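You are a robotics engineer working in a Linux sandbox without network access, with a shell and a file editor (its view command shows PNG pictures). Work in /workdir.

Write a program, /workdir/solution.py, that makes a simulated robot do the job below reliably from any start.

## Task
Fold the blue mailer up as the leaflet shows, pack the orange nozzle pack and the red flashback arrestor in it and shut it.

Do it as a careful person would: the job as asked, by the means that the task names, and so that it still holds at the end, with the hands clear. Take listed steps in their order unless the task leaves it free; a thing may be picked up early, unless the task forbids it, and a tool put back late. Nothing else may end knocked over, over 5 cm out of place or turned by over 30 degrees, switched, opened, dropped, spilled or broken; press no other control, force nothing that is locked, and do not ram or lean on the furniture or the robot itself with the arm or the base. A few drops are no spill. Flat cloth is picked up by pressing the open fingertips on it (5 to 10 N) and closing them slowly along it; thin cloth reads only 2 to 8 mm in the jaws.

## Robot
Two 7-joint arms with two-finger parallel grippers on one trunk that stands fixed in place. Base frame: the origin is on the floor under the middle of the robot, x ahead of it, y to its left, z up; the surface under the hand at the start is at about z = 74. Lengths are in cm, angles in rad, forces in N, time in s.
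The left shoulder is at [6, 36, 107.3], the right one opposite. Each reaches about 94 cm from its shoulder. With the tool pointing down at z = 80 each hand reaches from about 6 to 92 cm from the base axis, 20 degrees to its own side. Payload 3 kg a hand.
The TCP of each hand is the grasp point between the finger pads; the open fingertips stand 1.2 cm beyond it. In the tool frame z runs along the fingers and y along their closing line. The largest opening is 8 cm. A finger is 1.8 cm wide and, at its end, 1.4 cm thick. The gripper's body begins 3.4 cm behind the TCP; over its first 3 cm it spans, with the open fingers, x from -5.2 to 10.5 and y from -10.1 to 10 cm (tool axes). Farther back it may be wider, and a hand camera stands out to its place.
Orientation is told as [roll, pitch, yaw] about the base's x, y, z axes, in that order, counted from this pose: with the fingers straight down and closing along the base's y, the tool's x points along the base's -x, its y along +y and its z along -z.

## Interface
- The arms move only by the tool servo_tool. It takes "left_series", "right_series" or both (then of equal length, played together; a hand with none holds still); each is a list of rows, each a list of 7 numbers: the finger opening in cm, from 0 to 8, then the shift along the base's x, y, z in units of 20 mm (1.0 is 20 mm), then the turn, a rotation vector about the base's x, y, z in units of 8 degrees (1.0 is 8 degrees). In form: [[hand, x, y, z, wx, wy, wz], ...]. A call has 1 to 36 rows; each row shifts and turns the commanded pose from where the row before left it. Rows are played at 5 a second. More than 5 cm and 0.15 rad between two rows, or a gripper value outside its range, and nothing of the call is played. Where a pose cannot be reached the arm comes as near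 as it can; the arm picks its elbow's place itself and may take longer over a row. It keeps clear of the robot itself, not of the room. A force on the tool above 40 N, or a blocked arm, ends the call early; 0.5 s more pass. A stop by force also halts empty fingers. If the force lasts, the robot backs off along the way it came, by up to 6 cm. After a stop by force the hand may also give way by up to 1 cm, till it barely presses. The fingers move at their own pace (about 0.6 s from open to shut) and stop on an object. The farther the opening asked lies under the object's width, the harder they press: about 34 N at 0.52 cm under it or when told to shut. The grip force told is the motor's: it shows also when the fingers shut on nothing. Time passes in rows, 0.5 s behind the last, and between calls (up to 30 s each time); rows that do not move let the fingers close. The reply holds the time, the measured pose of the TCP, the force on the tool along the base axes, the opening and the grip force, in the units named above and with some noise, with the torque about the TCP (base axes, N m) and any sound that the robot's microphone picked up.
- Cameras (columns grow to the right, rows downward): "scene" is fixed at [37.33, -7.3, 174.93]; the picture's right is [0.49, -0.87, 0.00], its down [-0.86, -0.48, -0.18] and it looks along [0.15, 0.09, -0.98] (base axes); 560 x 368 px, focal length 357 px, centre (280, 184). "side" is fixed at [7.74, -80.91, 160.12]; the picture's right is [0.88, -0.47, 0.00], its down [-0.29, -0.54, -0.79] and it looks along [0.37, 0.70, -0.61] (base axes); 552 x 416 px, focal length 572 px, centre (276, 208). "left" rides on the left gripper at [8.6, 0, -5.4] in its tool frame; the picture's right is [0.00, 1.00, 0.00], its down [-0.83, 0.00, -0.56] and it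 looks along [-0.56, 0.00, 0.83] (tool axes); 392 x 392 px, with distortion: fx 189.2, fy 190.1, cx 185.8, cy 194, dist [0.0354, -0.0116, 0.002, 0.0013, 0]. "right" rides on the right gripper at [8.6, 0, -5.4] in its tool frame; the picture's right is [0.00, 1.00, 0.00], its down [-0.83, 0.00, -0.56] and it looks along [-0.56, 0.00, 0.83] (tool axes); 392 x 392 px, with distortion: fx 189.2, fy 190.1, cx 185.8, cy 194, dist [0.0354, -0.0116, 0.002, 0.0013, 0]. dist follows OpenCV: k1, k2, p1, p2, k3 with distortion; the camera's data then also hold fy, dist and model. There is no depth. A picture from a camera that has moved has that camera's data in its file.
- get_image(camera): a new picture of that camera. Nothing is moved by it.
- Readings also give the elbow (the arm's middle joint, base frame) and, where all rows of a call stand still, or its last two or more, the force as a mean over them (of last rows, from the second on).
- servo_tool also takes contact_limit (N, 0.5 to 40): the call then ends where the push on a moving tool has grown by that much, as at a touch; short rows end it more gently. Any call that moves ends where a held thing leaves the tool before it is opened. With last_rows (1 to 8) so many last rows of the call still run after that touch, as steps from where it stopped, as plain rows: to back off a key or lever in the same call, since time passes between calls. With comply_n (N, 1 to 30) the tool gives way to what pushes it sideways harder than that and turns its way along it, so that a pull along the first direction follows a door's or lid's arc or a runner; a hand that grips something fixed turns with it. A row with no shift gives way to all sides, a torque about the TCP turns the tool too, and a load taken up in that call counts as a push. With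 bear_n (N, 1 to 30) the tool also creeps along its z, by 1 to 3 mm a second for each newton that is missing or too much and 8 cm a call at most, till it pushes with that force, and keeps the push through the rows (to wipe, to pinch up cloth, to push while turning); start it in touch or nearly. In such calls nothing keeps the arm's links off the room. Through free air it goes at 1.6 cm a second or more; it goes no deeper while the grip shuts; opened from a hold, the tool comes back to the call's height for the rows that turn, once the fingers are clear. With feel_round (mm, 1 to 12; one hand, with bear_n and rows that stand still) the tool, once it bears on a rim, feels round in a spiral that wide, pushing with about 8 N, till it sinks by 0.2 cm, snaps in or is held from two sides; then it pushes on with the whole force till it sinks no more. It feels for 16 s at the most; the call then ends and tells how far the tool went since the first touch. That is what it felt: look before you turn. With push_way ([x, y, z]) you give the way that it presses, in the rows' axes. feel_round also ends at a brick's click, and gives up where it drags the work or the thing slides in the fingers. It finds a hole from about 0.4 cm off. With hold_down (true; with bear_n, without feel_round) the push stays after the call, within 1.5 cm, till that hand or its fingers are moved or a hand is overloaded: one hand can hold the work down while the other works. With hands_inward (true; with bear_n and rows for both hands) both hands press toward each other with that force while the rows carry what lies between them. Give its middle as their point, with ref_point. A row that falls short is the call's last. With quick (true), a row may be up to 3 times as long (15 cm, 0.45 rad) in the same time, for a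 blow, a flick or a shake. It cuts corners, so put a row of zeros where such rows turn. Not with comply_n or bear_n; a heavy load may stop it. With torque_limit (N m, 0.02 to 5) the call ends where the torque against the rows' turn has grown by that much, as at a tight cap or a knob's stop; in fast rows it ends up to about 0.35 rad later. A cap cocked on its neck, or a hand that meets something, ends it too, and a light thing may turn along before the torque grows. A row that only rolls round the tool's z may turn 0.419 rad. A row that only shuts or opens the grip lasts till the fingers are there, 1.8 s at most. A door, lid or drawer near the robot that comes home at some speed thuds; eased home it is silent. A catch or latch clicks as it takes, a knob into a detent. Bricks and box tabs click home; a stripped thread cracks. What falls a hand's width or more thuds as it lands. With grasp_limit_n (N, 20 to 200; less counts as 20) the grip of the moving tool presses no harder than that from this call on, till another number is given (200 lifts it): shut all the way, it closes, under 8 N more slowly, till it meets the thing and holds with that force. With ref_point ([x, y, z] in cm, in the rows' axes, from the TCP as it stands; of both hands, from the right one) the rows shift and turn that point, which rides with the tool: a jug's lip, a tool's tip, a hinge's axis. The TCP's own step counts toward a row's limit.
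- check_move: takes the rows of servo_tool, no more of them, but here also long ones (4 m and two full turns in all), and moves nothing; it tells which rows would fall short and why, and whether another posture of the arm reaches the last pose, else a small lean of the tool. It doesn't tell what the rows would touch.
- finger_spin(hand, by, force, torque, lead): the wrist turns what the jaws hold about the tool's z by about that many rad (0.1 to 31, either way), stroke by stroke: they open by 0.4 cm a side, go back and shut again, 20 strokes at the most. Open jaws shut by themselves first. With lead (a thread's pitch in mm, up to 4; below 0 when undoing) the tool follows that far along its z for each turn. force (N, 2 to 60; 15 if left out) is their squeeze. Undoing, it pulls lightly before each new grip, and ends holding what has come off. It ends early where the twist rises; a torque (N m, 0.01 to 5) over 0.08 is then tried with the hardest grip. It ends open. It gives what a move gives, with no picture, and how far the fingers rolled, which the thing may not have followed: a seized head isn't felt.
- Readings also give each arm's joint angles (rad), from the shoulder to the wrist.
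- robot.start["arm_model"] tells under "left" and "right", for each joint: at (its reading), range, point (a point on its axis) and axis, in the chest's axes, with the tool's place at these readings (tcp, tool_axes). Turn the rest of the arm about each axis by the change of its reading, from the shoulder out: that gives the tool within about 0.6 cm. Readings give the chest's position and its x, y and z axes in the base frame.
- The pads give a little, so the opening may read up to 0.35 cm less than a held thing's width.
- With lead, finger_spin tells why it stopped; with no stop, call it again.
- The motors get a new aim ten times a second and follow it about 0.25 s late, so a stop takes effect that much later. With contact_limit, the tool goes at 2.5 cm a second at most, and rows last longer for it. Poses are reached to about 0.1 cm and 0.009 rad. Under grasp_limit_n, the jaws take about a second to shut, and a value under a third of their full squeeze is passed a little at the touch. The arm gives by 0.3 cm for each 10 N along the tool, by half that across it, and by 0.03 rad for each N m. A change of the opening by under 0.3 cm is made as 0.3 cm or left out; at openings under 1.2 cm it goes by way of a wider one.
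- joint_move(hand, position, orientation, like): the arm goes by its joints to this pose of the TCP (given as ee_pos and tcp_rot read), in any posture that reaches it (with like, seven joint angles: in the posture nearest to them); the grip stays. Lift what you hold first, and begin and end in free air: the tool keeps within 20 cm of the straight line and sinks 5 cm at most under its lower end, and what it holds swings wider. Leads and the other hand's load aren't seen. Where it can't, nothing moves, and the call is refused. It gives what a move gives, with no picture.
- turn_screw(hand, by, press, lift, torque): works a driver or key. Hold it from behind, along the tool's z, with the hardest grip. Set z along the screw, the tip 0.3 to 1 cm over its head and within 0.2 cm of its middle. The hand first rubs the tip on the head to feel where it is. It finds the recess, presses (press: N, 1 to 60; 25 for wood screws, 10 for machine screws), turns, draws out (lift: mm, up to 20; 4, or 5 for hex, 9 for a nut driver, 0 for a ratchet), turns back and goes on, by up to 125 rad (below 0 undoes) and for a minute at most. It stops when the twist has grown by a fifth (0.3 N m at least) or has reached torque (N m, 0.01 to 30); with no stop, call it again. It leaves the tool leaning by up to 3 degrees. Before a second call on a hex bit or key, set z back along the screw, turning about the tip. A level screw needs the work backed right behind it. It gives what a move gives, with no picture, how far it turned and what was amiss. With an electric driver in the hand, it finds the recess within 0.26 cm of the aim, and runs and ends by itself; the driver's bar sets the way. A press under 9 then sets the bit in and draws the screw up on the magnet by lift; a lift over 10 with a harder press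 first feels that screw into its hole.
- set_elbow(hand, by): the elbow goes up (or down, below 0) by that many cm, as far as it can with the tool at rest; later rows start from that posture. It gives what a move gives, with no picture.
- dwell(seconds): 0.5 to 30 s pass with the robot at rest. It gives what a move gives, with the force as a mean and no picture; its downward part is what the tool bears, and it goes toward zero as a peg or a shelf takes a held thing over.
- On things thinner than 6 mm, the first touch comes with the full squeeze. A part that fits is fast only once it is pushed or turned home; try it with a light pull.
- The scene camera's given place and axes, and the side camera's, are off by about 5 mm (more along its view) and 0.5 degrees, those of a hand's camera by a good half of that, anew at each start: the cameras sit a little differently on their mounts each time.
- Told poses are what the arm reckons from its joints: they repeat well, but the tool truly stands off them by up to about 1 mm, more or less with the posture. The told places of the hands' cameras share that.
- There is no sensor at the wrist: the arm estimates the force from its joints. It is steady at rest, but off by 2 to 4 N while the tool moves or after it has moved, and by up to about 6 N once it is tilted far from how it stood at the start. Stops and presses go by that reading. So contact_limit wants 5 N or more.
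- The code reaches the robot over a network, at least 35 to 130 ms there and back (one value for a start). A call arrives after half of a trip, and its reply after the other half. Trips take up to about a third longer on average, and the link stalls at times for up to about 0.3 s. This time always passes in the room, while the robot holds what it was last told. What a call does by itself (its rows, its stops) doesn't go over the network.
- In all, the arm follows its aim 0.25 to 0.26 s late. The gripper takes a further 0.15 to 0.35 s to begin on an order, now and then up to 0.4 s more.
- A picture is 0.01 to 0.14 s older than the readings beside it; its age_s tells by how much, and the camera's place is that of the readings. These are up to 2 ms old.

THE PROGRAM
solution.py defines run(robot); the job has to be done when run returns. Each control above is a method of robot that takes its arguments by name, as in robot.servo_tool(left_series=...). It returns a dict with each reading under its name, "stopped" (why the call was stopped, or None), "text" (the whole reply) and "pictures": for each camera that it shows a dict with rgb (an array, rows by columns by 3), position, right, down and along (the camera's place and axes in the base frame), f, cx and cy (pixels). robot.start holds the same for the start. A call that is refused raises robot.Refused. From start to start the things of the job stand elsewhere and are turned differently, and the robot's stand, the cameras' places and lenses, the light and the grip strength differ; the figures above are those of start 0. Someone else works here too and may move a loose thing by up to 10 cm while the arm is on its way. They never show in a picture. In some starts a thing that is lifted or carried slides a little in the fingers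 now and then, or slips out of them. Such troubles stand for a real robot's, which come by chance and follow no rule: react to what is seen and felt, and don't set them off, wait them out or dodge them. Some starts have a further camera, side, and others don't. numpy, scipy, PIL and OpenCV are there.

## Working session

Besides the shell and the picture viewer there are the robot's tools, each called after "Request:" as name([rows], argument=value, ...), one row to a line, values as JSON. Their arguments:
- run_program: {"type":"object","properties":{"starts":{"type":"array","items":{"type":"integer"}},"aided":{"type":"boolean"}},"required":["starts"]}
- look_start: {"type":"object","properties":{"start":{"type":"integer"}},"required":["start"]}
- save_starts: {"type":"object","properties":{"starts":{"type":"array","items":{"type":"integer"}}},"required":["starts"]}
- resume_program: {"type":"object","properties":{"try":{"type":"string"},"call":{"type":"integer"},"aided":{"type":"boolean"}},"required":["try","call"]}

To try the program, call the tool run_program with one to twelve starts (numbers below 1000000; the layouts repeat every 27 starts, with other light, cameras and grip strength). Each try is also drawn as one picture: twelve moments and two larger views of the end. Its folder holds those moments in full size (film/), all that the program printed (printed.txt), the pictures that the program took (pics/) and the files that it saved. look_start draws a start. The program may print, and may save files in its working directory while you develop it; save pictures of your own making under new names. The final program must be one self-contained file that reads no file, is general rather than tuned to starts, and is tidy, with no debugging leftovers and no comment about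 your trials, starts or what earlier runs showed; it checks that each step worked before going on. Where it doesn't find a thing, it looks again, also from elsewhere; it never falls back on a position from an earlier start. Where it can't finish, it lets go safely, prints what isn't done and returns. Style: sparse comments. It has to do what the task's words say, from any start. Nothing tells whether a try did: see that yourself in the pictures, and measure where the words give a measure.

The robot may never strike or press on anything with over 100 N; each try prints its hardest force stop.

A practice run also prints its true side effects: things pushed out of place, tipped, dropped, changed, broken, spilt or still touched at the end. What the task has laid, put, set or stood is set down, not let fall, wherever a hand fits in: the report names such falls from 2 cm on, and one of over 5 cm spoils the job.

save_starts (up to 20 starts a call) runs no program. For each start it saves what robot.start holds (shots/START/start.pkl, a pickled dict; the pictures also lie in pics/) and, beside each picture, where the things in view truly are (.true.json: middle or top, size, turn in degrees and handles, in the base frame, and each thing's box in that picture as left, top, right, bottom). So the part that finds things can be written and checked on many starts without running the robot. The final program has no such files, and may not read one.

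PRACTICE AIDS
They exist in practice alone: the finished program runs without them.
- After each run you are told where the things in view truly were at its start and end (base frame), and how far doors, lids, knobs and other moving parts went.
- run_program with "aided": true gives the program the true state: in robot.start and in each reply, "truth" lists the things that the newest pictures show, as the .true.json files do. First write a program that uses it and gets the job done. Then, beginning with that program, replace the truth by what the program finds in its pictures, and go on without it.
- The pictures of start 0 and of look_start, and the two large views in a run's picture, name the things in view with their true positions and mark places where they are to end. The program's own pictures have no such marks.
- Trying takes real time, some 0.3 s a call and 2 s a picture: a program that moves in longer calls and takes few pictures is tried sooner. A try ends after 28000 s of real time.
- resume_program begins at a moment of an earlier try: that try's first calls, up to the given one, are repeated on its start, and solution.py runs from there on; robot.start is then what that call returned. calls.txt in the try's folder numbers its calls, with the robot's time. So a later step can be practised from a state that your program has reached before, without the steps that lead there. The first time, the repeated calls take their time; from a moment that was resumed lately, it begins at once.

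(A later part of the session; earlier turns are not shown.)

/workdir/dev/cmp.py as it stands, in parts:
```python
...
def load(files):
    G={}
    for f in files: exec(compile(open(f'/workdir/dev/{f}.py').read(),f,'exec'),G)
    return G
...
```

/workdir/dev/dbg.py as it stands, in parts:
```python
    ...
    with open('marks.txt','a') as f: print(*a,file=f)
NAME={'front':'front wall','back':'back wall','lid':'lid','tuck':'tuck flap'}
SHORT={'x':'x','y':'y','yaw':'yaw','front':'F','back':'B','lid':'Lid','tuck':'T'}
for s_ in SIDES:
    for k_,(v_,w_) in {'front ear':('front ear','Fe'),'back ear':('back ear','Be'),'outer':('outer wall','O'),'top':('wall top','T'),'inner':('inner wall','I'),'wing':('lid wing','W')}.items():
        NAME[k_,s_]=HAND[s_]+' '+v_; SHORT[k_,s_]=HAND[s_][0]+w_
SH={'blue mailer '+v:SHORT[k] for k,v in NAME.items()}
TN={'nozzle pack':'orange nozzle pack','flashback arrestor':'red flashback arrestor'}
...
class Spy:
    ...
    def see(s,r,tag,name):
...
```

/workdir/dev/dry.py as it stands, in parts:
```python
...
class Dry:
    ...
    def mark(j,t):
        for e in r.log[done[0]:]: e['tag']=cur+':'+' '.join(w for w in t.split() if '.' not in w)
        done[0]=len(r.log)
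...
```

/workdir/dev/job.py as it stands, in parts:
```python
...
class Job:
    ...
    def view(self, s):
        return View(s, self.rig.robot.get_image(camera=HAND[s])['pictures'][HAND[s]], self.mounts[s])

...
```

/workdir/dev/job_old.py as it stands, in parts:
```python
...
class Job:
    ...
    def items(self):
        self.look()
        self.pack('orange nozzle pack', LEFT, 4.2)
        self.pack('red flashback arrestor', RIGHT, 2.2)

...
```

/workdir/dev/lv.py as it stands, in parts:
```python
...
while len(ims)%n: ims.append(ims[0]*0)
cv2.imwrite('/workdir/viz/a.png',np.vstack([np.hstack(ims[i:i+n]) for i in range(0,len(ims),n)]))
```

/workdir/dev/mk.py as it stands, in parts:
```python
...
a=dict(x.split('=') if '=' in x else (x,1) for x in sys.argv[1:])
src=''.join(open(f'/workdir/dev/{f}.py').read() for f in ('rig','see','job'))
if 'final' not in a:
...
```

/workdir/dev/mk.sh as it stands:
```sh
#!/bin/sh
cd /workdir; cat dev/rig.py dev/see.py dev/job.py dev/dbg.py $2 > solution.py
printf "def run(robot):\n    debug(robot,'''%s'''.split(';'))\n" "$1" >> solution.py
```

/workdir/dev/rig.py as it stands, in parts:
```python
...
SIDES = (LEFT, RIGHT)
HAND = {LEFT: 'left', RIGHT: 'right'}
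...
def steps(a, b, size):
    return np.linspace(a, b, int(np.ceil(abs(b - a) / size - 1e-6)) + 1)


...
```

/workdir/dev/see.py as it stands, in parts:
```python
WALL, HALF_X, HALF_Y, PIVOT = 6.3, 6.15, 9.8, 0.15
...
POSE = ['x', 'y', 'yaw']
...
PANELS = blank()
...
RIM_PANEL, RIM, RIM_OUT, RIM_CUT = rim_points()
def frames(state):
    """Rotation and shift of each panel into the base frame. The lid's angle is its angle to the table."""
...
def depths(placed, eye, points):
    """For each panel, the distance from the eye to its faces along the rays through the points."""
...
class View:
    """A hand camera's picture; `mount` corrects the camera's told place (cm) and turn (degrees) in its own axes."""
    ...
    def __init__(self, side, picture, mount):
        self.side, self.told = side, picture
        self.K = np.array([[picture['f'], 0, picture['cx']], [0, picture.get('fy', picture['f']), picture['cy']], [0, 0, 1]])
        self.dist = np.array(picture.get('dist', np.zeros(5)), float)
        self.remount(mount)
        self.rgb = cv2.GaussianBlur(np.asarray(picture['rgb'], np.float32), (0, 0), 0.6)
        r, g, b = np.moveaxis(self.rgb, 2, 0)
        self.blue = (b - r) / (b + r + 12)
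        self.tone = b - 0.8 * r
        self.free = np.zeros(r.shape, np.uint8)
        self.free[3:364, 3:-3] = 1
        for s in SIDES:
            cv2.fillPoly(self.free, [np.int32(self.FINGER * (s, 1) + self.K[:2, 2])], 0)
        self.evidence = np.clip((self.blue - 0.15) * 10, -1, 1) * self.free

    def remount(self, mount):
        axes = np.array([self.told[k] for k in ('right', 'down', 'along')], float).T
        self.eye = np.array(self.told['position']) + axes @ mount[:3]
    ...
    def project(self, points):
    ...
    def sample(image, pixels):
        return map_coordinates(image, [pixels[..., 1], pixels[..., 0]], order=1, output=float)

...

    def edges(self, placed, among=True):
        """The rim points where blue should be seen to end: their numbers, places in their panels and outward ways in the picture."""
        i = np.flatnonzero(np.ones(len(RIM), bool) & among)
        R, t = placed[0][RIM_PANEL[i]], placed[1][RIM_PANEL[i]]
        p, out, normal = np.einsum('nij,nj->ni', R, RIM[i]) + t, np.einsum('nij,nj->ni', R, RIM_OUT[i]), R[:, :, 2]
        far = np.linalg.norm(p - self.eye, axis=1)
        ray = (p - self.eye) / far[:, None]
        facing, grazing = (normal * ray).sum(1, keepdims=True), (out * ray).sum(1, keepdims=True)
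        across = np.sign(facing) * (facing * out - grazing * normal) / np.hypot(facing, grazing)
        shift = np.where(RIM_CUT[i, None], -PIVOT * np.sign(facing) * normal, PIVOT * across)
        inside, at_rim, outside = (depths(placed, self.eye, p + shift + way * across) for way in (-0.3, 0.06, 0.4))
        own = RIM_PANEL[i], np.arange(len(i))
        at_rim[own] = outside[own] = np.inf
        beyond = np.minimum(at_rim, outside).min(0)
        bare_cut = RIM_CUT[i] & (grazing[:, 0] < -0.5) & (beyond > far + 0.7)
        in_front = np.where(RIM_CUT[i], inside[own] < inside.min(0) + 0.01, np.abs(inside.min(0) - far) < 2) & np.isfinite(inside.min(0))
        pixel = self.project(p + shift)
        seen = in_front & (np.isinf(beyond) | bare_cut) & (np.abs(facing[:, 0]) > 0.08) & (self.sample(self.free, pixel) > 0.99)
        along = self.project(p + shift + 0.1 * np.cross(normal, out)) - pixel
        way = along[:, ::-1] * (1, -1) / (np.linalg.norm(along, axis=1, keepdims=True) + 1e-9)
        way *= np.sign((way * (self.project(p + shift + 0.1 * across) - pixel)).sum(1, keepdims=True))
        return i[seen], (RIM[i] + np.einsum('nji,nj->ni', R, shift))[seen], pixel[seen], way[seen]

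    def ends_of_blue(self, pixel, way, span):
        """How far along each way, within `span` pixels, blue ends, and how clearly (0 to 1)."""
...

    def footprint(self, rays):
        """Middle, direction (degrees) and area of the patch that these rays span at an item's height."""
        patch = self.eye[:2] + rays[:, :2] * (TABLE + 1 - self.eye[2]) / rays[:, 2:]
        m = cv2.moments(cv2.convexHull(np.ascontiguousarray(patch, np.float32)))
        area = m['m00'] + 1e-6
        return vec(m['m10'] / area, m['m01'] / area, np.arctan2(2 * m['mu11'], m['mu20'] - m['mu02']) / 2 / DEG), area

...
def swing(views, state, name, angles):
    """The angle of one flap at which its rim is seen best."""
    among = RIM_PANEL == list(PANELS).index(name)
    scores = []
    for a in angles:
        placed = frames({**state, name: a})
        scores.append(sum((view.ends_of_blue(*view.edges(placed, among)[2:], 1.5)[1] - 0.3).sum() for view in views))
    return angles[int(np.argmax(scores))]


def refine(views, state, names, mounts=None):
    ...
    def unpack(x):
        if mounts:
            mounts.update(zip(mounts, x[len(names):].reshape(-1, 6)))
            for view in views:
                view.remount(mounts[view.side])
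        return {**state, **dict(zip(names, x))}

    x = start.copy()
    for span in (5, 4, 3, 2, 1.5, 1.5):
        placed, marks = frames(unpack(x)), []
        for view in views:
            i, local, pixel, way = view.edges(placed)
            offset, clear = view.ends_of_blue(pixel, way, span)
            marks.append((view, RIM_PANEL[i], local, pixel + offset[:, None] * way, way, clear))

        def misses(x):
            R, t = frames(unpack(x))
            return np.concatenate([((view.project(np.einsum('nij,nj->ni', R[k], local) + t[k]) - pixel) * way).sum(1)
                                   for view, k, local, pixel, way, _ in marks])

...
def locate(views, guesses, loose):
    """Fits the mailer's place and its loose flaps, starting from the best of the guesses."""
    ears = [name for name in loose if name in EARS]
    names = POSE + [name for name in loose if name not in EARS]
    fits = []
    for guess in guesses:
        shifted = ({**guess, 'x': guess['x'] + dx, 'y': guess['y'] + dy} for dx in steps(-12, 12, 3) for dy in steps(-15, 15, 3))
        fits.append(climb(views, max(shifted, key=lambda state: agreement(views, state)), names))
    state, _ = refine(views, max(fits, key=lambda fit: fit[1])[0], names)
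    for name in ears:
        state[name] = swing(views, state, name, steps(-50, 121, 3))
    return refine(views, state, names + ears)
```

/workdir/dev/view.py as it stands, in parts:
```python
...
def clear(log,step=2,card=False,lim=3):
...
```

View /workdir/runs/055_start110/film.png

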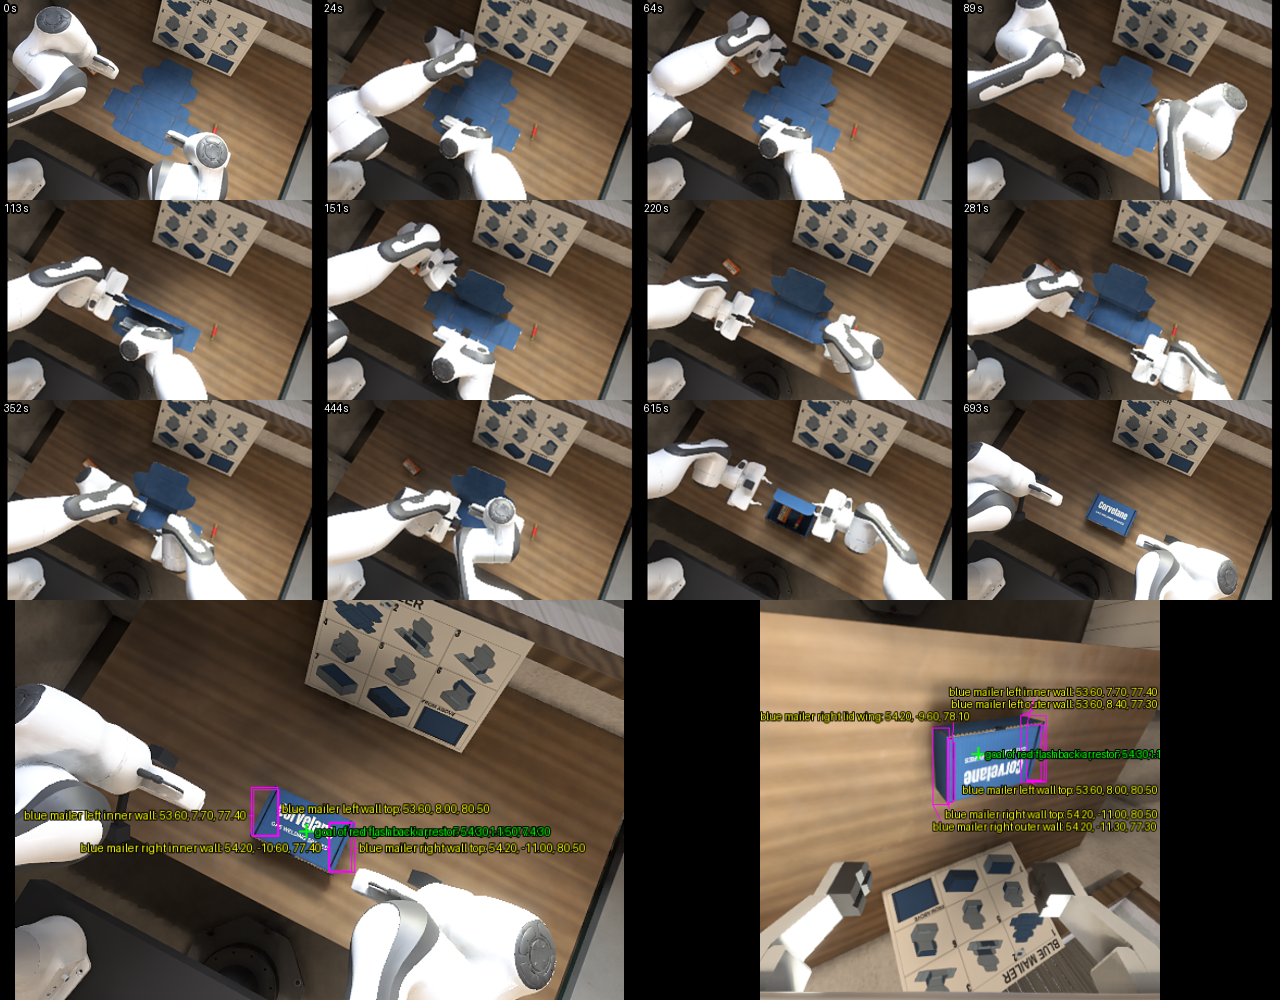

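```bash
cd /workdir; cat > dev/lg.py <<'E'
"""lg.py RUN a b [keys]: per-call poses in the true box frame"""
import sys,glob,pickle,numpy as np
np.set_printoptions(precision=2,suppress=True,linewidth=220)
log=pickle.load(open(sorted(glob.glob(f'/workdir/runs/{sys.argv[1]}*/log.pkl'))[-1],'rb')); keys=sys.argv[4].split(',') if len(sys.argv)>4 else []
for e in log:
    if int(sys.argv[2])<=e['n']<=int(sys.argv[3]):
        R,t=e['floor']; t=np.r_[t[:2],74]
        print(e['n'],e['tag'],' '.join('%s%s g%.2f F%s'%(h[0],R.T@(e['pose'][h][0]-t),e['g'][h],np.round(e['F'][h]).astype(int)) for h in('left','right')),{k:e['ang'].get(k) for k in keys} if keys else '',*([e['q'][h] for h in('left','right')] if len(sys.argv)>5 else []))
E
python3 dev/lg.py 055_start100 22 43 B,Lid,lW; python3 dev/lg.py 055_start110 14 36 B,Lid,lW; python3 dev/lg.py 055_start110 31 35 B q;  python3 dev/lg.py 055_start114 16 18 B,Lid,lW; grep -n "^3[0-5] " runs/055_start110/calls.txt
```

```text
22 hold_down:608 l[ 9.57 22.07 27.  ] g8.00 F[0 1 0] r[-3.69  0.08  1.74] g8.00 F[-3 -3 16] {'B': -0.0, 'Lid': -0.0, 'lW': 0.0}
23 prime_back_wall:658 l[25.51 11.09  4.67] g0.00 F[-2  1  1] r[-3.69 -0.01  1.74] g8.00 F[-3 -3 16] {'B': -0.0, 'Lid': -0.0, 'lW': 0.0}
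24 prime_back_wall:660 l[25.25 11.08  2.26] g0.00 F[1 1 0] r[-3.69 -0.01  1.74] g8.00 F[-2 -3 15] {'B': -0.0, 'Lid': -0.0, 'lW': 0.0}
25 prime_back_wall:660 l[25.21 11.02  1.76] g0.00 F[1 1 1] r[-3.69 -0.01  1.74] g8.00 F[-3 -3 16] {'B': -0.0, 'Lid': -0.0, 'lW': -0.0}
26 prime_back_wall:660 l[25.25 10.99  1.57] g0.00 F[1 0 2] r[-3.69 -0.01  1.74] g8.00 F[-3 -3 16] {'B': -0.0, 'Lid': -0.0, 'lW': -0.0}
27 prime_back_wall:662 l[24.22 11.23  1.66] g0.00 F[ 5 -1  1] r[-3.63  0.    1.74] g8.00 F[-4 -3 16] {'B': 0.0, 'Lid': -0.0, 'lW': -0.0}
28 prime_back_wall:663 l[16.88 10.8  15.3 ] g0.00 F[ 2 -1 -1] r[-3.68  0.07  1.75] g8.00 F[-4 -2 15] {'B': 8.2, 'Lid': -1.9, 'lW': 0.4}
29 prime_back_wall:664 l[22.9  19.71 15.51] g0.00 F[-1 -2 -2] r[-3.68  0.08  1.75] g8.00 F[-4 -3 16] {'B': 8.2, 'Lid': -1.9, 'lW': 0.4}
30 lift_off:612 l[22.92 19.71 15.49] g0.00 F[ 0  0 -1] r[-3.63  0.04 13.1 ] g8.00 F[ 0  1 -1] {'B': 8.2, 'Lid': -1.9, 'lW': 0.4}
31 views_from:532 l[-5.96 20.23 28.87] g8.00 F[ 0 -1  0] r[ -6.53 -19.95  28.96] g8.00 F[ 0 -1 -1] {'B': 8.2, 'Lid': -1.9, 'lW': 0.4}
34 park:521 l[10.02 21.91 26.98] g8.00 F[-2  2  0] r[  9.26 -22.18  26.97] g8.00 F[1 0 0] {'B': 8.2, 'Lid': -1.9, 'lW': 0.4}
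35 park:523 l[10.11 21.86 26.99] g8.00 F[-2  1  1] r[  9.26 -22.18  26.97] g8.00 F[1 0 0] {'B': 8.2, 'Lid': -1.9, 'lW': 0.4}
36 park:523 l[10.09 21.87 27.01] g8.00 F[0 2 0] r[  9.37 -22.12  27.01] g8.00 F[ 0  0 -1] {'B': 8.2, 'Lid': -1.9, 'lW': 0.4}
37 hold_down:604 l[10.08 21.81 27.  ] g8.00 F[-2  2  0] r[-3.73 -0.    2.31] g8.00 F[-2  0  0] {'B': 8.2, 'Lid': -1.9, 'lW': 0.4}
39 hold_down:608 l[10.07 21.85 27.04] g8.00 F[-1  2  1] r[-3.7   0.06  1.76] g7.99 F[-4 -4 15] {'B': 8.2, 'Lid': -1.9, 'lW': 0.4}
40 scoop_lid:681 l[17.05 17.8   3.58] g8.00 F[0 2 1] r[-3.69  0.07  1.76] g7.99 F[-4 -3 15] {'B': 8.2, 'Lid': -1.9, 'lW': 0.4}
41 scoop_lid:682 l[16.46 15.37  3.68] g8.00 F[ 2  8 -2] r[-3.67  0.12  1.75] g7.99 F[-2 -3 14] {'B': 8.4, 'Lid': -1.8, 'lW': 0.4}
42 scoop_lid:683 l[10.42 13.22 12.76] g1.55 F[2 2 0] r[-3.74  0.05  1.75] g7.99 F[-1 -4 16] {'B': 8.7, 'Lid': -1.8, 'lW': 1.3}
43 pinch:628 l[10.42 13.21 12.78] g0.00 F[2 2 0] r[-3.74  0.06  1.75] g7.99 F[ 0 -4 16] {'B': 8.7, 'Lid': -1.8, 'lW': 1.3}
14 prime_back_wall:660 l[25.16 10.74  2.21] g0.00 F[2 1 2] r[-3.65 -0.08  1.72] g8.01 F[-3 -5 16] {'B': -0.0, 'Lid': -0.0, 'lW': 0.0}
15 prime_back_wall:660 l[25.3  10.81  1.81] g0.00 F[1 0 2] r[-3.64 -0.07  1.72] g8.01 F[-3 -5 16] {'B': -0.0, 'Lid': -0.0, 'lW': 0.0}
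16 prime_back_wall:660 l[25.24 10.79  1.64] g0.00 F[2 1 1] r[-3.64 -0.07  1.73] g8.01 F[-1 -2 15] {'B': -0.0, 'Lid': -0.0, 'lW': 0.0}
17 prime_back_wall:662 l[24.28 10.96  1.67] g0.00 F[10  2  1] r[-3.7  -0.06  1.72] g8.01 F[-4 -4 16] {'B': 0.2, 'Lid': 0.1, 'lW': -0.0}
18 prime_back_wall:663 l[16.97 10.95 15.47] g0.00 F[7 3 3] r[-3.61 -0.06  1.74] g8.01 F[-4 -4 16] {'B': 45.5, 'Lid': 14.0, 'lW': 7.8}
19 prime_back_wall:664 l[22.66 19.85 15.46] g0.00 F[1 1 1] r[-3.6  -0.06  1.74] g8.01 F[-4 -4 15] {'B': 10.7, 'Lid': 14.0, 'lW': 1.3}
20 lift_off:612 l[22.7  19.84 15.41] g0.00 F[2 1 1] r[-3.59 -0.13 13.1 ] g8.01 F[-1  0 -1] {'B': 10.8, 'Lid': 14.0, 'lW': 1.3}
21 views_from:532 l[-6.19 20.01 28.83] g8.01 F[2 3 1] r[ -6.17 -20.17  29.  ] g8.01 F[ 0  0 -1] {'B': 10.8, 'Lid': 14.0, 'lW': 1.3}
24 park:521 l[ 5.58 22.09 26.86] g8.01 F[1 2 1] r[  5.72 -22.13  26.99] g8.01 F[-1  1  1] {'B': 10.8, 'Lid': 14.0, 'lW': 1.3}
25 park:523 l[ 5.62 21.87 26.99] g8.01 F[2 3 0] r[  5.72 -22.13  26.9 ] g8.01 F[-1  0  0] {'B': 10.8, 'Lid': 14.0, 'lW': 1.3}
26 park:523 l[ 5.63 21.88 26.98] g8.01 F[2 3 0] r[  5.59 -22.13  27.  ] g8.01 F[-1  0  1] {'B': 10.8, 'Lid': 14.0, 'lW': 1.3}
27 hold_down:604 l[ 5.6  21.9  26.99] g8.01 F[2 2 0] r[-3.64 -0.1   2.28] g8.01 F[-1 -1  0] {'B': 10.8, 'Lid': 14.0, 'lW': 1.3}
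29 hold_down:608 l[ 5.47 21.88 27.01] g8.01 F[2 2 0] r[-3.74 -0.06  1.72] g8.01 F[-3 -5 15] {'B': 10.9, 'Lid': 14.0, 'lW': 1.3}
30 scoop_lid:681 l[16.71 18.05  3.61] g8.01 F[3 4 2] r[-3.73 -0.05  1.73] g8.01 F[-3 -5 16] {'B': 10.9, 'Lid': 14.0, 'lW': 1.3}
31 scoop_lid:682 l[16.72 14.62  3.62] g8.01 F[2 5 1] r[-3.72 -0.05  1.73] g8.01 F[-3 -5 16] {'B': 11.6, 'Lid': -1.2, 'lW': 1.3}
32 scoop_lid:683 l[18.93 14.56  7.24] g5.54 F[2 4 1] r[-3.28  0.28  1.83] g8.01 F[ 0 -1  1] {'B': 16.9, 'Lid': 0.6, 'lW': 1.5}
33 scoop_lid:683 l[18.95 14.54  7.27] g5.54 F[2 3 1] r[-3.24  0.29  1.74] g8.01 F[-3 -2 16] {'B': 16.2, 'Lid': 0.4, 'lW': 1.4}
34 scoop_lid:683 l[11.92 12.51 12.73] g1.55 F[4 3 1] r[-3.23  0.3   1.74] g8.01 F[-3 -3 15] {'B': 16.0, 'Lid': 0.4, 'lW': 1.3}
35 pinch:628 l[11.86 12.55 12.8 ] g0.00 F[4 3 1] r[-3.23  0.3   1.74] g8.01 F[-3 -2 15] {'B': 16.0, 'Lid': 0.4, 'lW': 1.3}
36 retreat:640 l[11.91 12.58 12.76] g2.01 F[4 3 2] r[-3.23  0.3   1.74] g8.01 F[-3 -2 16] {'B': 16.0, 'Lid': 0.4, 'lW': 1.3}
31 scoop_lid:682 l[16.72 14.62  3.62] g8.01 F[2 5 1] r[-3.72 -0.05  1.73] g8.01 F[-3 -5 16] {'B': 11.6} [ 0.34  0.96 -0.25  1.49  1.22  1.27  1.17] [ 0.39  0.6   0.21  2.18 -1.48  0.32  1.96]
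32 scoop_lid:683 l[18.93 14.56  7.24] g5.54 F[2 4 1] r[-3.28  0.28  1.83] g8.01 F[ 0 -1  1] {'B': 16.9} [ 0.33  0.92 -0.25  1.47  1.19  1.29  1.22] [ 0.39  0.6   0.21  2.18 -1.47  0.32  1.96]
33 scoop_lid:683 l[18.95 14.54  7.27] g5.54 F[2 3 1] r[-3.24  0.29  1.74] g8.01 F[-3 -2 16] {'B': 16.2} [ 0.33  0.92 -0.25  1.47  1.19  1.29  1.22] [ 0.39  0.6   0.21  2.18 -1.47  0.32  1.96]
34 scoop_lid:683 l[11.92 12.51 12.73] g1.55 F[4 3 1] r[-3.23  0.3   1.74] g8.01 F[-3 -3 15] {'B': 16.0} [ 0.41  0.64 -0.24  1.81  1.19  1.23  1.2 ] [ 0.39  0.6   0.21  2.18 -1.47  0.32  1.96]
35 pinch:628 l[11.86 12.55 12.8 ] g0.00 F[4 3 1] r[-3.23  0.3   1.74] g8.01 F[-3 -2 15] {'B': 16.0} [ 0.41  0.64 -0.24  1.81  1.19  1.23  1.2 ] [ 0.39  0.6   0.21  2.18 -1.47  0.32  1.96]
16 prime_back_wall:660 l[25.18 10.74  1.58] g0.00 F[-1  0  2] r[-3.83  0.    1.71] g7.99 F[-1 -1 12] {'B': -0.0, 'Lid': -0.0, 'lW': 0.0}
17 prime_back_wall:662 l[24.53 10.55  1.71] g0.00 F[ 7  3 -1] r[-3.8   0.11  1.73] g7.99 F[-2 -2 13] {'B': 0.1, 'Lid': 0.1, 'lW': 0.2}
18 prime_back_wall:663 l[17.09 10.59 15.54] g0.00 F[4 0 4] r[-3.81  0.12  1.73] g7.99 F[-2 -2 12] {'B': 45.1, 'Lid': 14.5, 'lW': 7.6}
30:30 58.1 s servo_tool
31:31 60.1 s servo_tool
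32:32 62.5 s servo_tool
33:33 64.0 s servo_tool
34:34 67.2 s servo_tool
35:35 69.3 s servo_tool
```

```bash
cd /workdir; cat > dev/pe.py <<'E'
import sys,pickle,glob,time
for f in ('rig','see'): exec(compile(open(f'/workdir/dev/{f}.py').read(),f,'exec'))
np.set_printoptions(precision=2,suppress=True,linewidth=200)
NAME={'front':'front wall','back':'back wall','lid':'lid','tuck':'tuck flap'}
for s in SIDES:
    for k,v in {'front ear':'front ear','back ear':'back ear','outer':'outer wall','top':'wall top','inner':'inner wall','wing':'lid wing'}.items(): NAME[k,s]=HAND[s]+' '+v
def true_state(l):
    t=l['truth']; m=t['blue mailer']; st={k:t.get('blue mailer '+v,{}).get('now',0) for k,v in NAME.items()}
    st['lid']+=st['back']; st.update(x=m['centre'][0],y=m['centre'][1],yaw=m['yaw']+90.); return st
def looks(run,tag='look'): return [l for l in pickle.load(open(sorted(glob.glob(f'/workdir/runs/{run}*/looks.pkl'))[-1],'rb')) if l['tag'].startswith(tag)]
def views_of(l): return [View(s,p,l['mounts'][s]) for s,p in l['pics']]
def draw(view,state,sc=3,crop=None,span=1.5,dots=True):
    im=cv2.resize(np.ascontiguousarray(view.told['rgb'][...,::-1]),None,fx=sc,fy=sc,interpolation=cv2.INTER_CUBIC)
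    if im.mean()<110: im=(255*(im/255.)**.7).astype(np.uint8)
    i,local,pixel,way=view.edges(frames(state)); off,clear=view.ends_of_blue(pixel,way,span)
    for p,c,o in zip(pixel,clear,off) if dots else (): cv2.circle(im,tuple(np.int32(((p+.5)*sc-.5)*4)),5,(0,255,0) if c>.3 and abs(o)<.5 else (0,255,255) if c>.3 else (0,0,255),-1,cv2.LINE_AA,shift=2)
    return im if crop is None else im[crop[1]*sc:crop[3]*sc,crop[0]*sc:crop[2]*sc]
def tile(ims,n):
    H=max(i.shape[0] for i in ims); W=max(i.shape[1] for i in ims); out=np.zeros(((len(ims)+n-1)//n*H,n*W,3),np.uint8)
    for k,i in enumerate(ims): out[k//n*H:k//n*H+i.shape[0],k%n*W:k%n*W+i.shape[1]]=i
    cv2.imwrite('/workdir/viz/a.png',out)
SH={'x':'x','y':'y','yaw':'yaw','front':'F','back':'B','lid':'L','tuck':'T'}
for s in SIDES:
    for k,v in {'front ear':'Fe','back ear':'Be','outer':'O','top':'T','inner':'I','wing':'W'}.items(): SH[k,s]=HAND[s][0]+v
def diff(st,t,names): return ' '.join(f"{SH[k]}{st[k]-t[k]:+.2f}" if k in POSE else f"{SH[k]}{t[k]:.0f}{st[k]-t[k]:+.0f}" for k in names)
E
python3 - <<'E'
exec(open('/workdir/dev/pe.py').read())
L=looks('055_start110'); ims=[]
for i in (5,6):
    for v in views_of(L[i]): ims.append(draw(v,L[i]['state'],4,(90,95,290,245)))
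tile(ims,2)
E
```

```text
(no output)
```

View /workdir/viz/a.png

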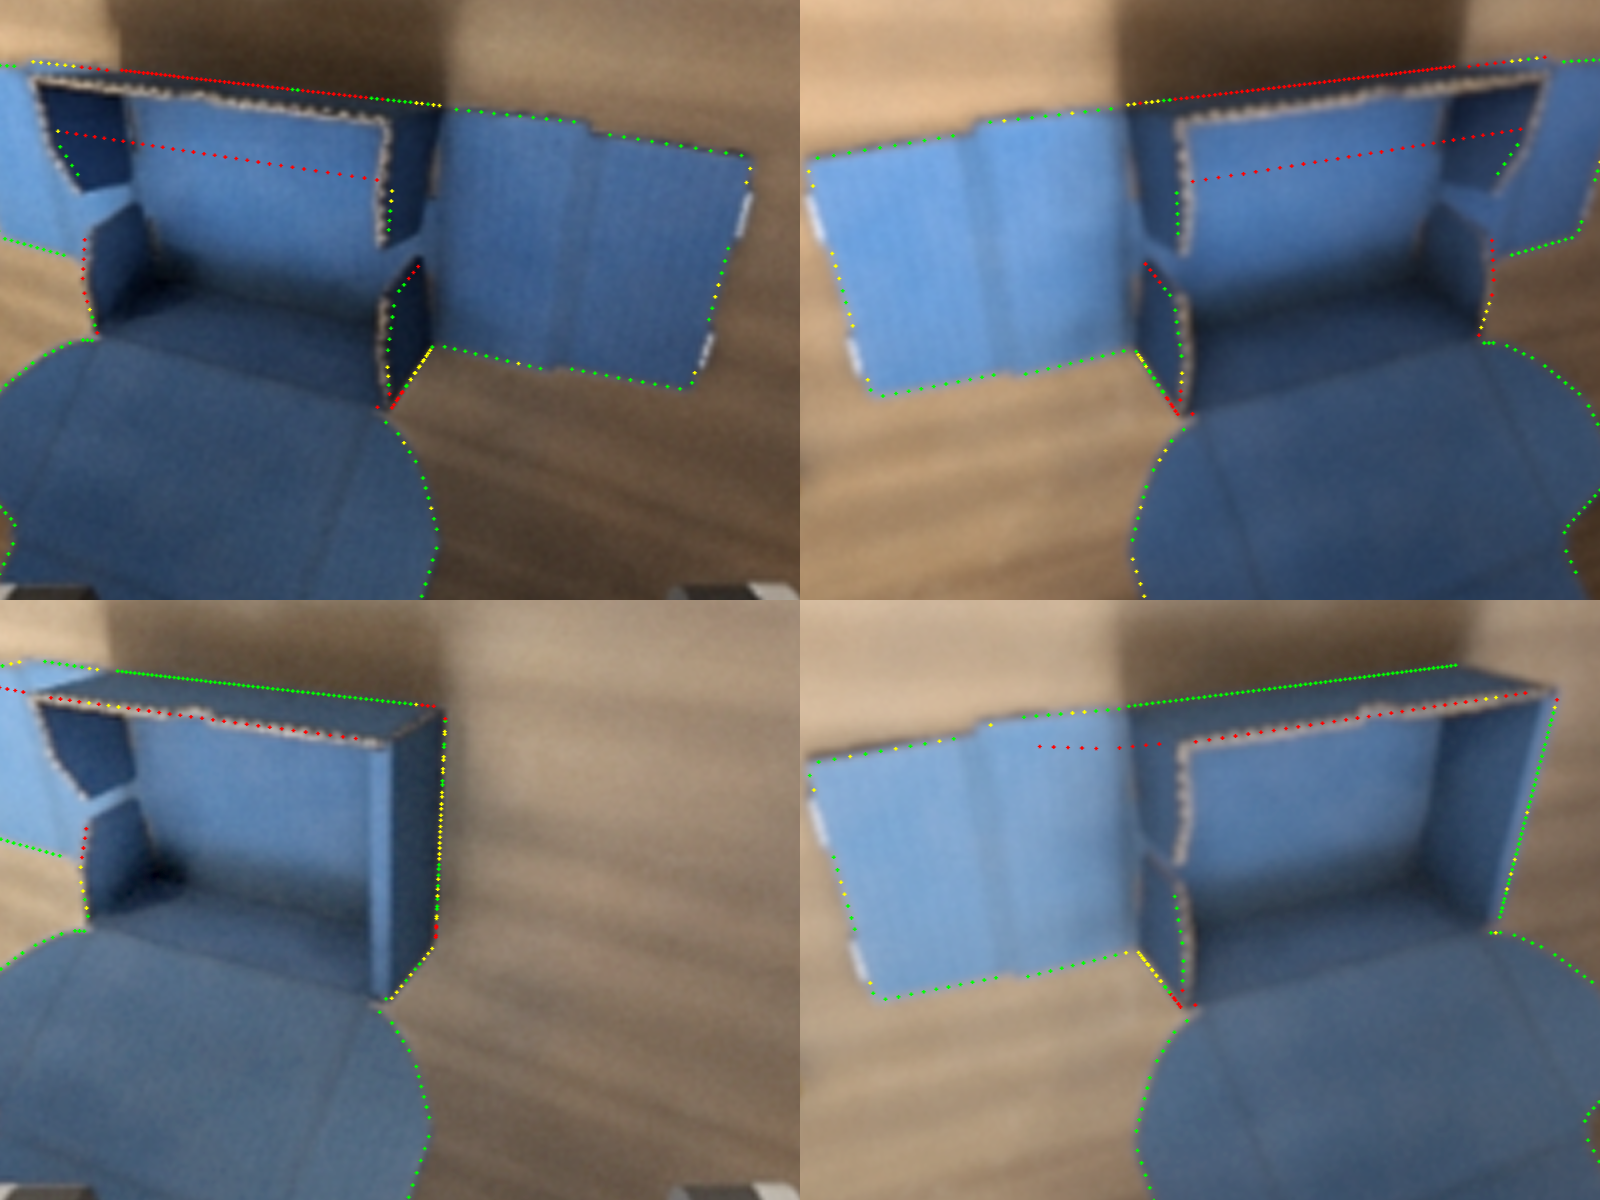

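```bash
cd /workdir; python3 - <<'E'
s=open('dev/see.py').read()
s=s.replace('''        self.evidence = np.clip((self.blue - 0.15) * 10, -1, 1) * self.free
''','''        self.evidence = np.clip((self.blue - 0.15) * 10, -1, 1) * self.free
        ground = cv2.morphologyEx(np.ascontiguousarray(r), cv2.MORPH_OPEN, np.ones((7, 7)))
        self.pale = cv2.GaussianBlur(np.clip(2 * (r - ground) / (ground + 25) - 0.2, 0, 1), (0, 0), 0.8) * self.free
''')
s=s.replace('''    def edges(self, placed, among=True):''','''    def pale_rim(self, placed, among):
        """How much pale line is seen along the cut edges that face the camera."""
        i = np.flatnonzero(among & RIM_CUT)
        R, t = placed[0][RIM_PANEL[i]], placed[1][RIM_PANEL[i]]
        p, out = np.einsum('nij,nj->ni', R, RIM[i]) + t, np.einsum('nij,nj->ni', R, RIM_OUT[i])
        far = np.linalg.norm(p - self.eye, axis=1)
        seen = (((self.eye - p) * out).sum(1) > 0.4 * far) & (depths(placed, self.eye, p).min(0) > far - 0.7)
        return self.sample(self.pale, self.project(p[seen])).sum()

    def edges(self, placed, among=True):''')
s=s.replace('''        scores.append(sum((view.ends_of_blue(*view.edges(placed, among)[2:], 1.5)[1] - 0.3).sum() for view in views))
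''','''        blue_ends = sum((view.ends_of_blue(*view.edges(placed, among)[2:], 1.5)[1] - 0.2).sum() for view in views)
        scores.append(blue_ends + 2 * sum(view.pale_rim(placed, among) for view in views))
    SC[name] = angles, np.array(scores)
''')
s=s.replace('''    for name in ears:
''','''    if 'front' in loose and state['front'] > 55:
        state['front'] = swing(views, state, 'front', steps(54, 110, 2))
    for name in ears:
''')
open('dev/see.py','w').write(s)
E
cat > dev/tl.py <<'E'
exec(open('/workdir/dev/pe.py').read()); SC={}
sel=eval(sys.argv[2]) if len(sys.argv)>2 else None
for run in sys.argv[1].split(','):
    for i,l in enumerate(looks(run)):
        if sel and i not in sel: continue
        SC.clear(); t=true_state(l); st,q=locate(views_of(l),l['guesses'],l['loose'])
        def margin(a,s): k=s.argmax(); return '%.0f/%.0f'%(s[k],s[np.abs(a-a[k])>14].max())
        print(run[-8:],i,'%.2f'%q,diff(st,t,POSE+l['loose']),'|',' '.join(SH[k]+':'+margin(*v) for k,v in SC.items()))
E
python3 dev/tl.py 055_start110,055_start114 'range(1,8)'
```

```text
start110 1 0.93 x+0.09 y-0.09 yaw+0.26 B16+1 L16-0 F0-1 lBe-0-1 rBe-0-1 | lBe:22/6 rBe:24/6
start110 2 0.87 x+0.03 y-0.00 yaw+0.29 B89-0 L59+0 F33-2 lBe-39-1 rBe-39+1 | lBe:29/1 rBe:22/8
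start110 3 0.89 x+0.06 y-0.09 yaw-0.07 B89-1 L59+0 F84-2 lBe-39-1 rBe-39-0 | F:100/23 lBe:32/2 rBe:30/1
start110 4 0.78 x+0.06 y-0.12 yaw-0.12 B89-6 L56-5 F88-7 lBe96-4 rBe-39-0 lFe97-6 | F:58/-9 lBe:31/7 rBe:28/3 lFe:16/5
start110 5 0.64 x+0.10 y-0.05 yaw-0.06 B87-4 L54-3 F86+17 lBe96-4 rBe95-4 lFe97+4 rFe95+3 | F:69/-13 lBe:31/6 rBe:30/6 lFe:17/6 rFe:12/7
start110 6 0.83 x+0.19 y-0.09 yaw+0.07 L55-0 rBe94-2 rFe94-4 | rBe:31/4 rFe:18/13
start110 7 0.84 x+0.14 y-0.10 yaw+0.22 L56+0 | 
start114 1 0.95 x+0.05 y+0.04 yaw-0.18 B90+0 L58+0 F30-1 lBe-43-1 rBe-43-0 | lBe:30/-1 rBe:31/1
start114 2 0.91 x+0.00 y+0.01 yaw-0.23 B89-0 L57+1 F81-1 lBe-43-2 rBe-43-1 | F:94/26 lBe:32/1 rBe:29/-1
start114 3 0.85 x+0.01 y+0.03 yaw-0.80 B88-4 L53-3 F85-6 lBe96-2 rBe-43-1 lFe96-2 | F:72/-7 lBe:35/7 rBe:29/-0 lFe:21/4
start114 4 0.66 x-0.05 y+0.03 yaw-0.16 B88-4 L52-3 F83+7 lBe96-1 rBe95-1 lFe96+1 rFe96+3 | F:67/-11 lBe:34/6 rBe:33/7 lFe:19/3 rFe:16/3
start114 5 0.91 x-0.04 y+0.04 yaw-0.75 L53+0 rBe94-0 rFe96-2 | rBe:25/6 rFe:16/13
start114 6 0.92 x+0.04 y+0.02 yaw-0.90 L54+1 | 
start114 7 0.91 x-0.01 y+0.01 yaw-1.00 L54+1 | 
```

```bash
cd /workdir; python3 - <<'E'
s=open('dev/see.py').read()
s=s.replace('''        self.pale = cv2.GaussianBlur(np.clip(2 * (r - ground) / (ground + 25) - 0.2, 0, 1), (0, 0), 0.8) * self.free
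''','''        self.pale = cv2.GaussianBlur((r - ground) / (ground + 25), (0, 0), 0.6) * self.free
''')
a=s.index("    def pale_rim("); b=s.index("    def footprint(")
s=s[:a]+'''    def rim(self, placed, among=True):
        """Rim points where blue should end against the room, and rim points where a pale cut edge should show on blue.

        Both come as panel numbers, places in the panels, pixels and outward ways in the picture."""
        i = np.flatnonzero(np.ones(len(RIM), bool) & among)
        panel, cut = RIM_PANEL[i], RIM_CUT[i]
        R, t = placed[0][panel], placed[1][panel]
        p, out, normal = np.einsum('nij,nj->ni', R, RIM[i]) + t, np.einsum('nij,nj->ni', R, RIM_OUT[i]), R[:, :, 2]
        far = np.linalg.norm(p - self.eye, axis=1)
        ray = (p - self.eye) / far[:, None]
        facing, grazing = (normal * ray).sum(1, keepdims=True), (out * ray).sum(1, keepdims=True)
        across = np.sign(facing) * (facing * out - grazing * normal) / np.hypot(facing, grazing)
        shift = np.where(cut[:, None], -PIVOT * np.sign(facing) * normal, PIVOT * across)
        inside, at_rim, outside = (depths(placed, self.eye, p + shift + way * across) for way in (-0.3, 0.06, 0.4))
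        own = panel, np.arange(len(i))
        at_rim[own] = outside[own] = np.inf
        beyond = np.minimum(at_rim, outside).min(0)
        in_front = np.where(cut, inside[own] < inside.min(0) + 0.01, np.abs(inside.min(0) - far) < 2) & np.isfinite(inside.min(0))
        ends = in_front & np.isinf(beyond) & (np.abs(facing[:, 0]) > 0.08)
        lines = cut & (grazing[:, 0] < -0.5) & np.isfinite(beyond) & (np.minimum(beyond, inside.min(0)) > far - 0.7)
        pixel = self.project(p)
        along = self.project(p + 0.1 * np.cross(normal, out)) - pixel
        way = along[:, ::-1] * (1, -1) / (np.linalg.norm(along, axis=1, keepdims=True) + 1e-9)
        way *= np.sign((way * (self.project(p + 0.1 * across) - pixel)).sum(1, keepdims=True))
        free = self.sample(self.free, pixel) > 0.99
        return [(panel[k], (RIM[i] + np.einsum('nji,nj->ni', R, off))[k], self.project(p + off)[k], way[k])
                for k, off in ((ends & free, shift), (lines & free, 0 * shift))]

    def marks(self, placed, span, among=True):
        """For both kinds of rim point: panel, place in it, the pixel within `span` where it is seen, way, and how clearly (0 to 1)."""
        at = np.arange(-span - 2, span + 2.1, 0.25)
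        for kind, (panel, local, pixel, way) in enumerate(self.rim(placed, among)):
            line = pixel[:, None] + way[:, None] * at[:, None]
            if kind == 0:
                tone, blue = self.sample(self.tone, line), self.sample(self.blue, line)
                strength = tone[:, 4:-12] - tone[:, 12:-4]
                clear = np.clip((blue[:, :-16] - 0.12) * 10, 0, 1) * np.clip((blue[:, :-16] - blue[:, 12:-4] - 0.05) * 6, 0, 1)
                clear *= (strength > 3) & (self.sample(self.free, line[:, 16:]) > 0.99)
            else:
                strength = self.sample(self.pale, line[:, 8:-8])
                clear = np.clip(4 * strength - 0.4, 0, 1)
            peak = np.zeros(strength.shape, bool)
            peak[:, 1:-1] = (strength[:, 1:-1] >= strength[:, :-2]) & (strength[:, 1:-1] > strength[:, 2:])
            merit = peak * clear * (1 - 0.5 * np.abs(at[8:-8]) / span)
            n, j = np.arange(len(pixel)), np.clip(merit.argmax(1), 1, strength.shape[1] - 2)
            a, b, c = strength[n, j - 1], strength[n, j], strength[n, j + 1]
            offset = at[8 + j] + 0.125 * np.clip((c - a) / (2 * b - a - c + 1e-6), -1, 1)
            yield panel, local, pixel + offset[:, None] * way, way, (peak * clear)[n, j]

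'''+s[b:]
a=s.index("    scores = []\n"); b=s.index("    SC[name]")
s=s[:a]+'''    scores = [sum((mark[-1] - 0.15).sum() for view in views for mark in view.marks(frames({**state, name: a}), 1.5, among))
              for a in angles]
'''+s[b:]
a=s.index("        placed, marks = frames(unpack(x)), []"); b=s.index("        def misses(x):")
s=s[:a]+'''        placed = frames(unpack(x))
        marks = [(view, *mark) for view in views for mark in view.marks(placed, span)]

'''+s[b:]
open('dev/see.py','w').write(s)
p=open('dev/pe.py').read()
a=p.index("    i,local,pixel,way=view.edges"); b=p.index("    return im if crop")
p=p[:a]+'''    placed=frames(state)
    for k,(r,m) in enumerate(zip(view.rim(placed),view.marks(placed,span))):
        for p,c,o in zip(r[2],m[-1],np.linalg.norm(r[2]-m[2],axis=1)) if dots else (): cv2.circle(im,tuple(np.int32(((p+.5)*sc-.5)*4)),5+3*k,(0,255,0) if c>.3 and o<.5 else (0,255,255) if c>.3 else (0,0,255),-1,cv2.LINE_AA,shift=2)
'''+p[b:]
open('dev/pe.py','w').write(p)
E
python3 dev/tl.py 055_start110,055_start114
```

```text
start110 0 0.95 x+0.16 y-0.09 yaw+0.24 B11+0 L25-15 | 
start110 1 0.93 x+0.09 y-0.09 yaw+0.26 B16+1 L16-0 F0-1 lBe-0-1 rBe-0-1 | lBe:24/8 rBe:25/8
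start110 2 0.87 x+0.03 y-0.00 yaw+0.28 B89-0 L59+0 F33-2 lBe-39-1 rBe-39+1 | lBe:27/2 rBe:15/2
start110 3 0.94 x+0.07 y-0.09 yaw-0.07 B89-0 L59+0 F84+1 lBe-39-1 rBe-39+0 | F:75/29 lBe:26/1 rBe:24/-2
start110 4 0.89 x+0.06 y-0.13 yaw-0.10 B89-6 L56-5 F88-5 lBe96+0 rBe-39-0 lFe97+0 | F:47/-4 lBe:20/6 rBe:22/-0 lFe:13/7
start110 5 0.89 x+0.10 y-0.05 yaw-0.06 B87-4 L54-3 F86-4 lBe96+0 rBe95-1 lFe97+1 rFe95+0 | F:52/-6 lBe:19/7 rBe:18/6 lFe:13/6 rFe:8/6
start110 6 0.89 x+0.19 y-0.10 yaw+0.11 L55-0 rBe94-0 rFe94-96 | rBe:17/6 rFe:15/8
start110 7 0.89 x+0.14 y-0.10 yaw+0.22 L56+0 | 
start110 8 0.90 x+0.19 y-0.05 yaw+0.17 L56+1 | 
start110 9 0.89 x+0.19 y-0.04 yaw+0.21 L56+0 | 
start110 10 0.83 x+0.20 y-0.10 yaw-0.13 L91+2 T60-6 lW103+0 rW103+1 | 
start110 11 0.77 x+0.18 y-0.10 yaw+0.06 L131+2 T60-6 lW103+5 rW103+2 | 
start110 12 0.76 x+0.15 y-0.09 yaw-0.37 L181-1 T89-0 lW103+2 rW103+1 | 
start114 0 0.94 x-0.01 y+0.02 yaw+0.10 B10+0 L25-16 | 
start114 1 0.95 x+0.05 y+0.04 yaw-0.18 B90+0 L58+0 F30-1 lBe-43-1 rBe-43+0 | lBe:27/-0 rBe:28/-2
start114 2 0.94 x+0.01 y+0.01 yaw-0.20 B89+0 L57+1 F81+0 lBe-43-2 rBe-43-1 | F:59/31 lBe:27/-1 rBe:28/-1
start114 3 0.90 x+0.01 y+0.01 yaw-0.78 B88-4 L53-3 F85-5 lBe96+1 rBe-43-1 lFe96+2 | F:50/-2 lBe:20/7 rBe:28/-2 lFe:6/1
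start114 4 0.88 x-0.05 y+0.02 yaw-0.15 B88-4 L52-3 F83-4 lBe96+0 rBe95+1 lFe96+3 rFe96+2 | F:48/-7 lBe:20/6 rBe:19/7 lFe:6/2 rFe:6/2
start114 5 0.91 x-0.02 y+0.03 yaw-0.73 L53+0 rBe94-0 rFe96-97 | rBe:16/6 rFe:15/7
start114 6 0.90 x+0.06 y+0.00 yaw-0.84 L54+1 | 
start114 7 0.89 x+0.01 y-0.01 yaw-0.93 L54+1 | 
start114 8 0.90 x+0.04 y+0.01 yaw-0.87 L54+1 | 
start114 9 0.78 x+0.01 y-0.02 yaw-0.30 L90+3 T60-6 lW103+2 rW103+1 | 
start114 10 0.78 x+0.04 y-0.07 yaw-0.52 L131+2 T60-5 lW103+2 rW103+3 | 
start114 11 0.74 x-0.00 y-0.08 yaw-0.61 L182-2 T89+0 lW103+3 rW103+2 | 
```

```bash
cd /workdir; python3 - <<'E'
s=open('dev/see.py').read()
s=s.replace("grazing[:, 0] < -0.5","grazing[:, 0] < -0.25")
s=s.replace("    among = RIM_PANEL == list(PANELS).index(name)\n","    near = [name] if name == 'front' else [name, ('outer', name[1])]\n    among = np.isin(RIM_PANEL, [list(PANELS).index(n) for n in near])\n")
open('dev/see.py','w').write(s)
E
python3 dev/tl.py 055_start110,055_start114 'range(1,13)'
```

```text
start110 1 0.92 x+0.09 y-0.09 yaw+0.26 B16+1 L16-0 F0-1 lBe-0-1 rBe-0-1 | lBe:28/12 rBe:29/12
start110 2 0.84 x+0.03 y-0.00 yaw+0.28 B89-0 L59+0 F33-2 lBe-39-1 rBe-39+1 | lBe:42/17 rBe:29/17
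start110 3 0.94 x+0.07 y-0.09 yaw-0.07 B89-0 L59+0 F84+1 lBe-39-1 rBe-39+0 | F:75/29 lBe:43/18 rBe:41/14
start110 4 0.88 x+0.06 y-0.13 yaw-0.10 B89-6 L56-5 F88-5 lBe96+1 rBe-39-0 lFe97+0 | F:47/-4 lBe:40/25 rBe:38/16 lFe:33/21
start110 5 0.86 x+0.10 y-0.05 yaw-0.06 B87-4 L54-3 F86-4 lBe96+0 rBe95-1 lFe97+1 rFe95+0 | F:52/-6 lBe:37/22 rBe:37/24 lFe:31/19 rFe:27/18
start110 6 0.88 x+0.18 y-0.09 yaw+0.07 L55-0 rBe94-1 rFe94+0 | rBe:42/29 rFe:33/25
start110 7 0.88 x+0.14 y-0.10 yaw+0.22 L56+0 | 
start110 8 0.90 x+0.19 y-0.05 yaw+0.19 L56+1 | 
start110 9 0.88 x+0.19 y-0.04 yaw+0.22 L56+0 | 
start110 10 0.81 x+0.20 y-0.11 yaw-0.07 L91+2 T60-6 lW103+0 rW103+1 | 
start110 11 0.76 x+0.18 y-0.10 yaw+0.07 L131+2 T60-6 lW103+5 rW103+2 | 
start110 12 0.74 x+0.15 y-0.09 yaw-0.35 L181-1 T89-0 lW103+2 rW103+1 | 
start114 1 0.92 x+0.05 y+0.04 yaw-0.18 B90+0 L58+0 F30-1 lBe-43-1 rBe-43+0 | lBe:43/14 rBe:43/14
start114 2 0.93 x+0.01 y+0.01 yaw-0.20 B89+0 L57+1 F81+0 lBe-43-2 rBe-43-1 | F:59/31 lBe:44/14 rBe:45/17
start114 3 0.88 x+0.01 y+0.01 yaw-0.77 B88-4 L53-3 F85-5 lBe96+1 rBe-43-1 lFe96+2 | F:50/-2 lBe:38/24 rBe:44/17 lFe:24/19
start114 4 0.85 x-0.05 y+0.02 yaw-0.15 B88-4 L52-3 F83-4 lBe96+1 rBe95+0 lFe96+3 rFe96+2 | F:48/-8 lBe:36/22 rBe:38/23 lFe:22/16 rFe:23/15
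start114 5 0.89 x-0.03 y+0.04 yaw-0.76 L53+0 rBe94-1 rFe96+2 | rBe:45/30 rFe:31/24
start114 6 0.89 x+0.06 y+0.00 yaw-0.84 L54+1 | 
start114 7 0.87 x+0.01 y-0.02 yaw-0.89 L54+1 | 
start114 8 0.89 x+0.04 y+0.01 yaw-0.88 L54+1 | 
start114 9 0.76 x+0.01 y-0.02 yaw-0.35 L90+3 T60-5 lW103+1 rW103+1 | 
start114 10 0.78 x+0.04 y-0.07 yaw-0.50 L131+2 T60-5 lW103+2 rW103+3 | 
start114 11 0.72 x-0.00 y-0.08 yaw-0.62 L182-2 T89+0 lW103+3 rW103+2 | 
```

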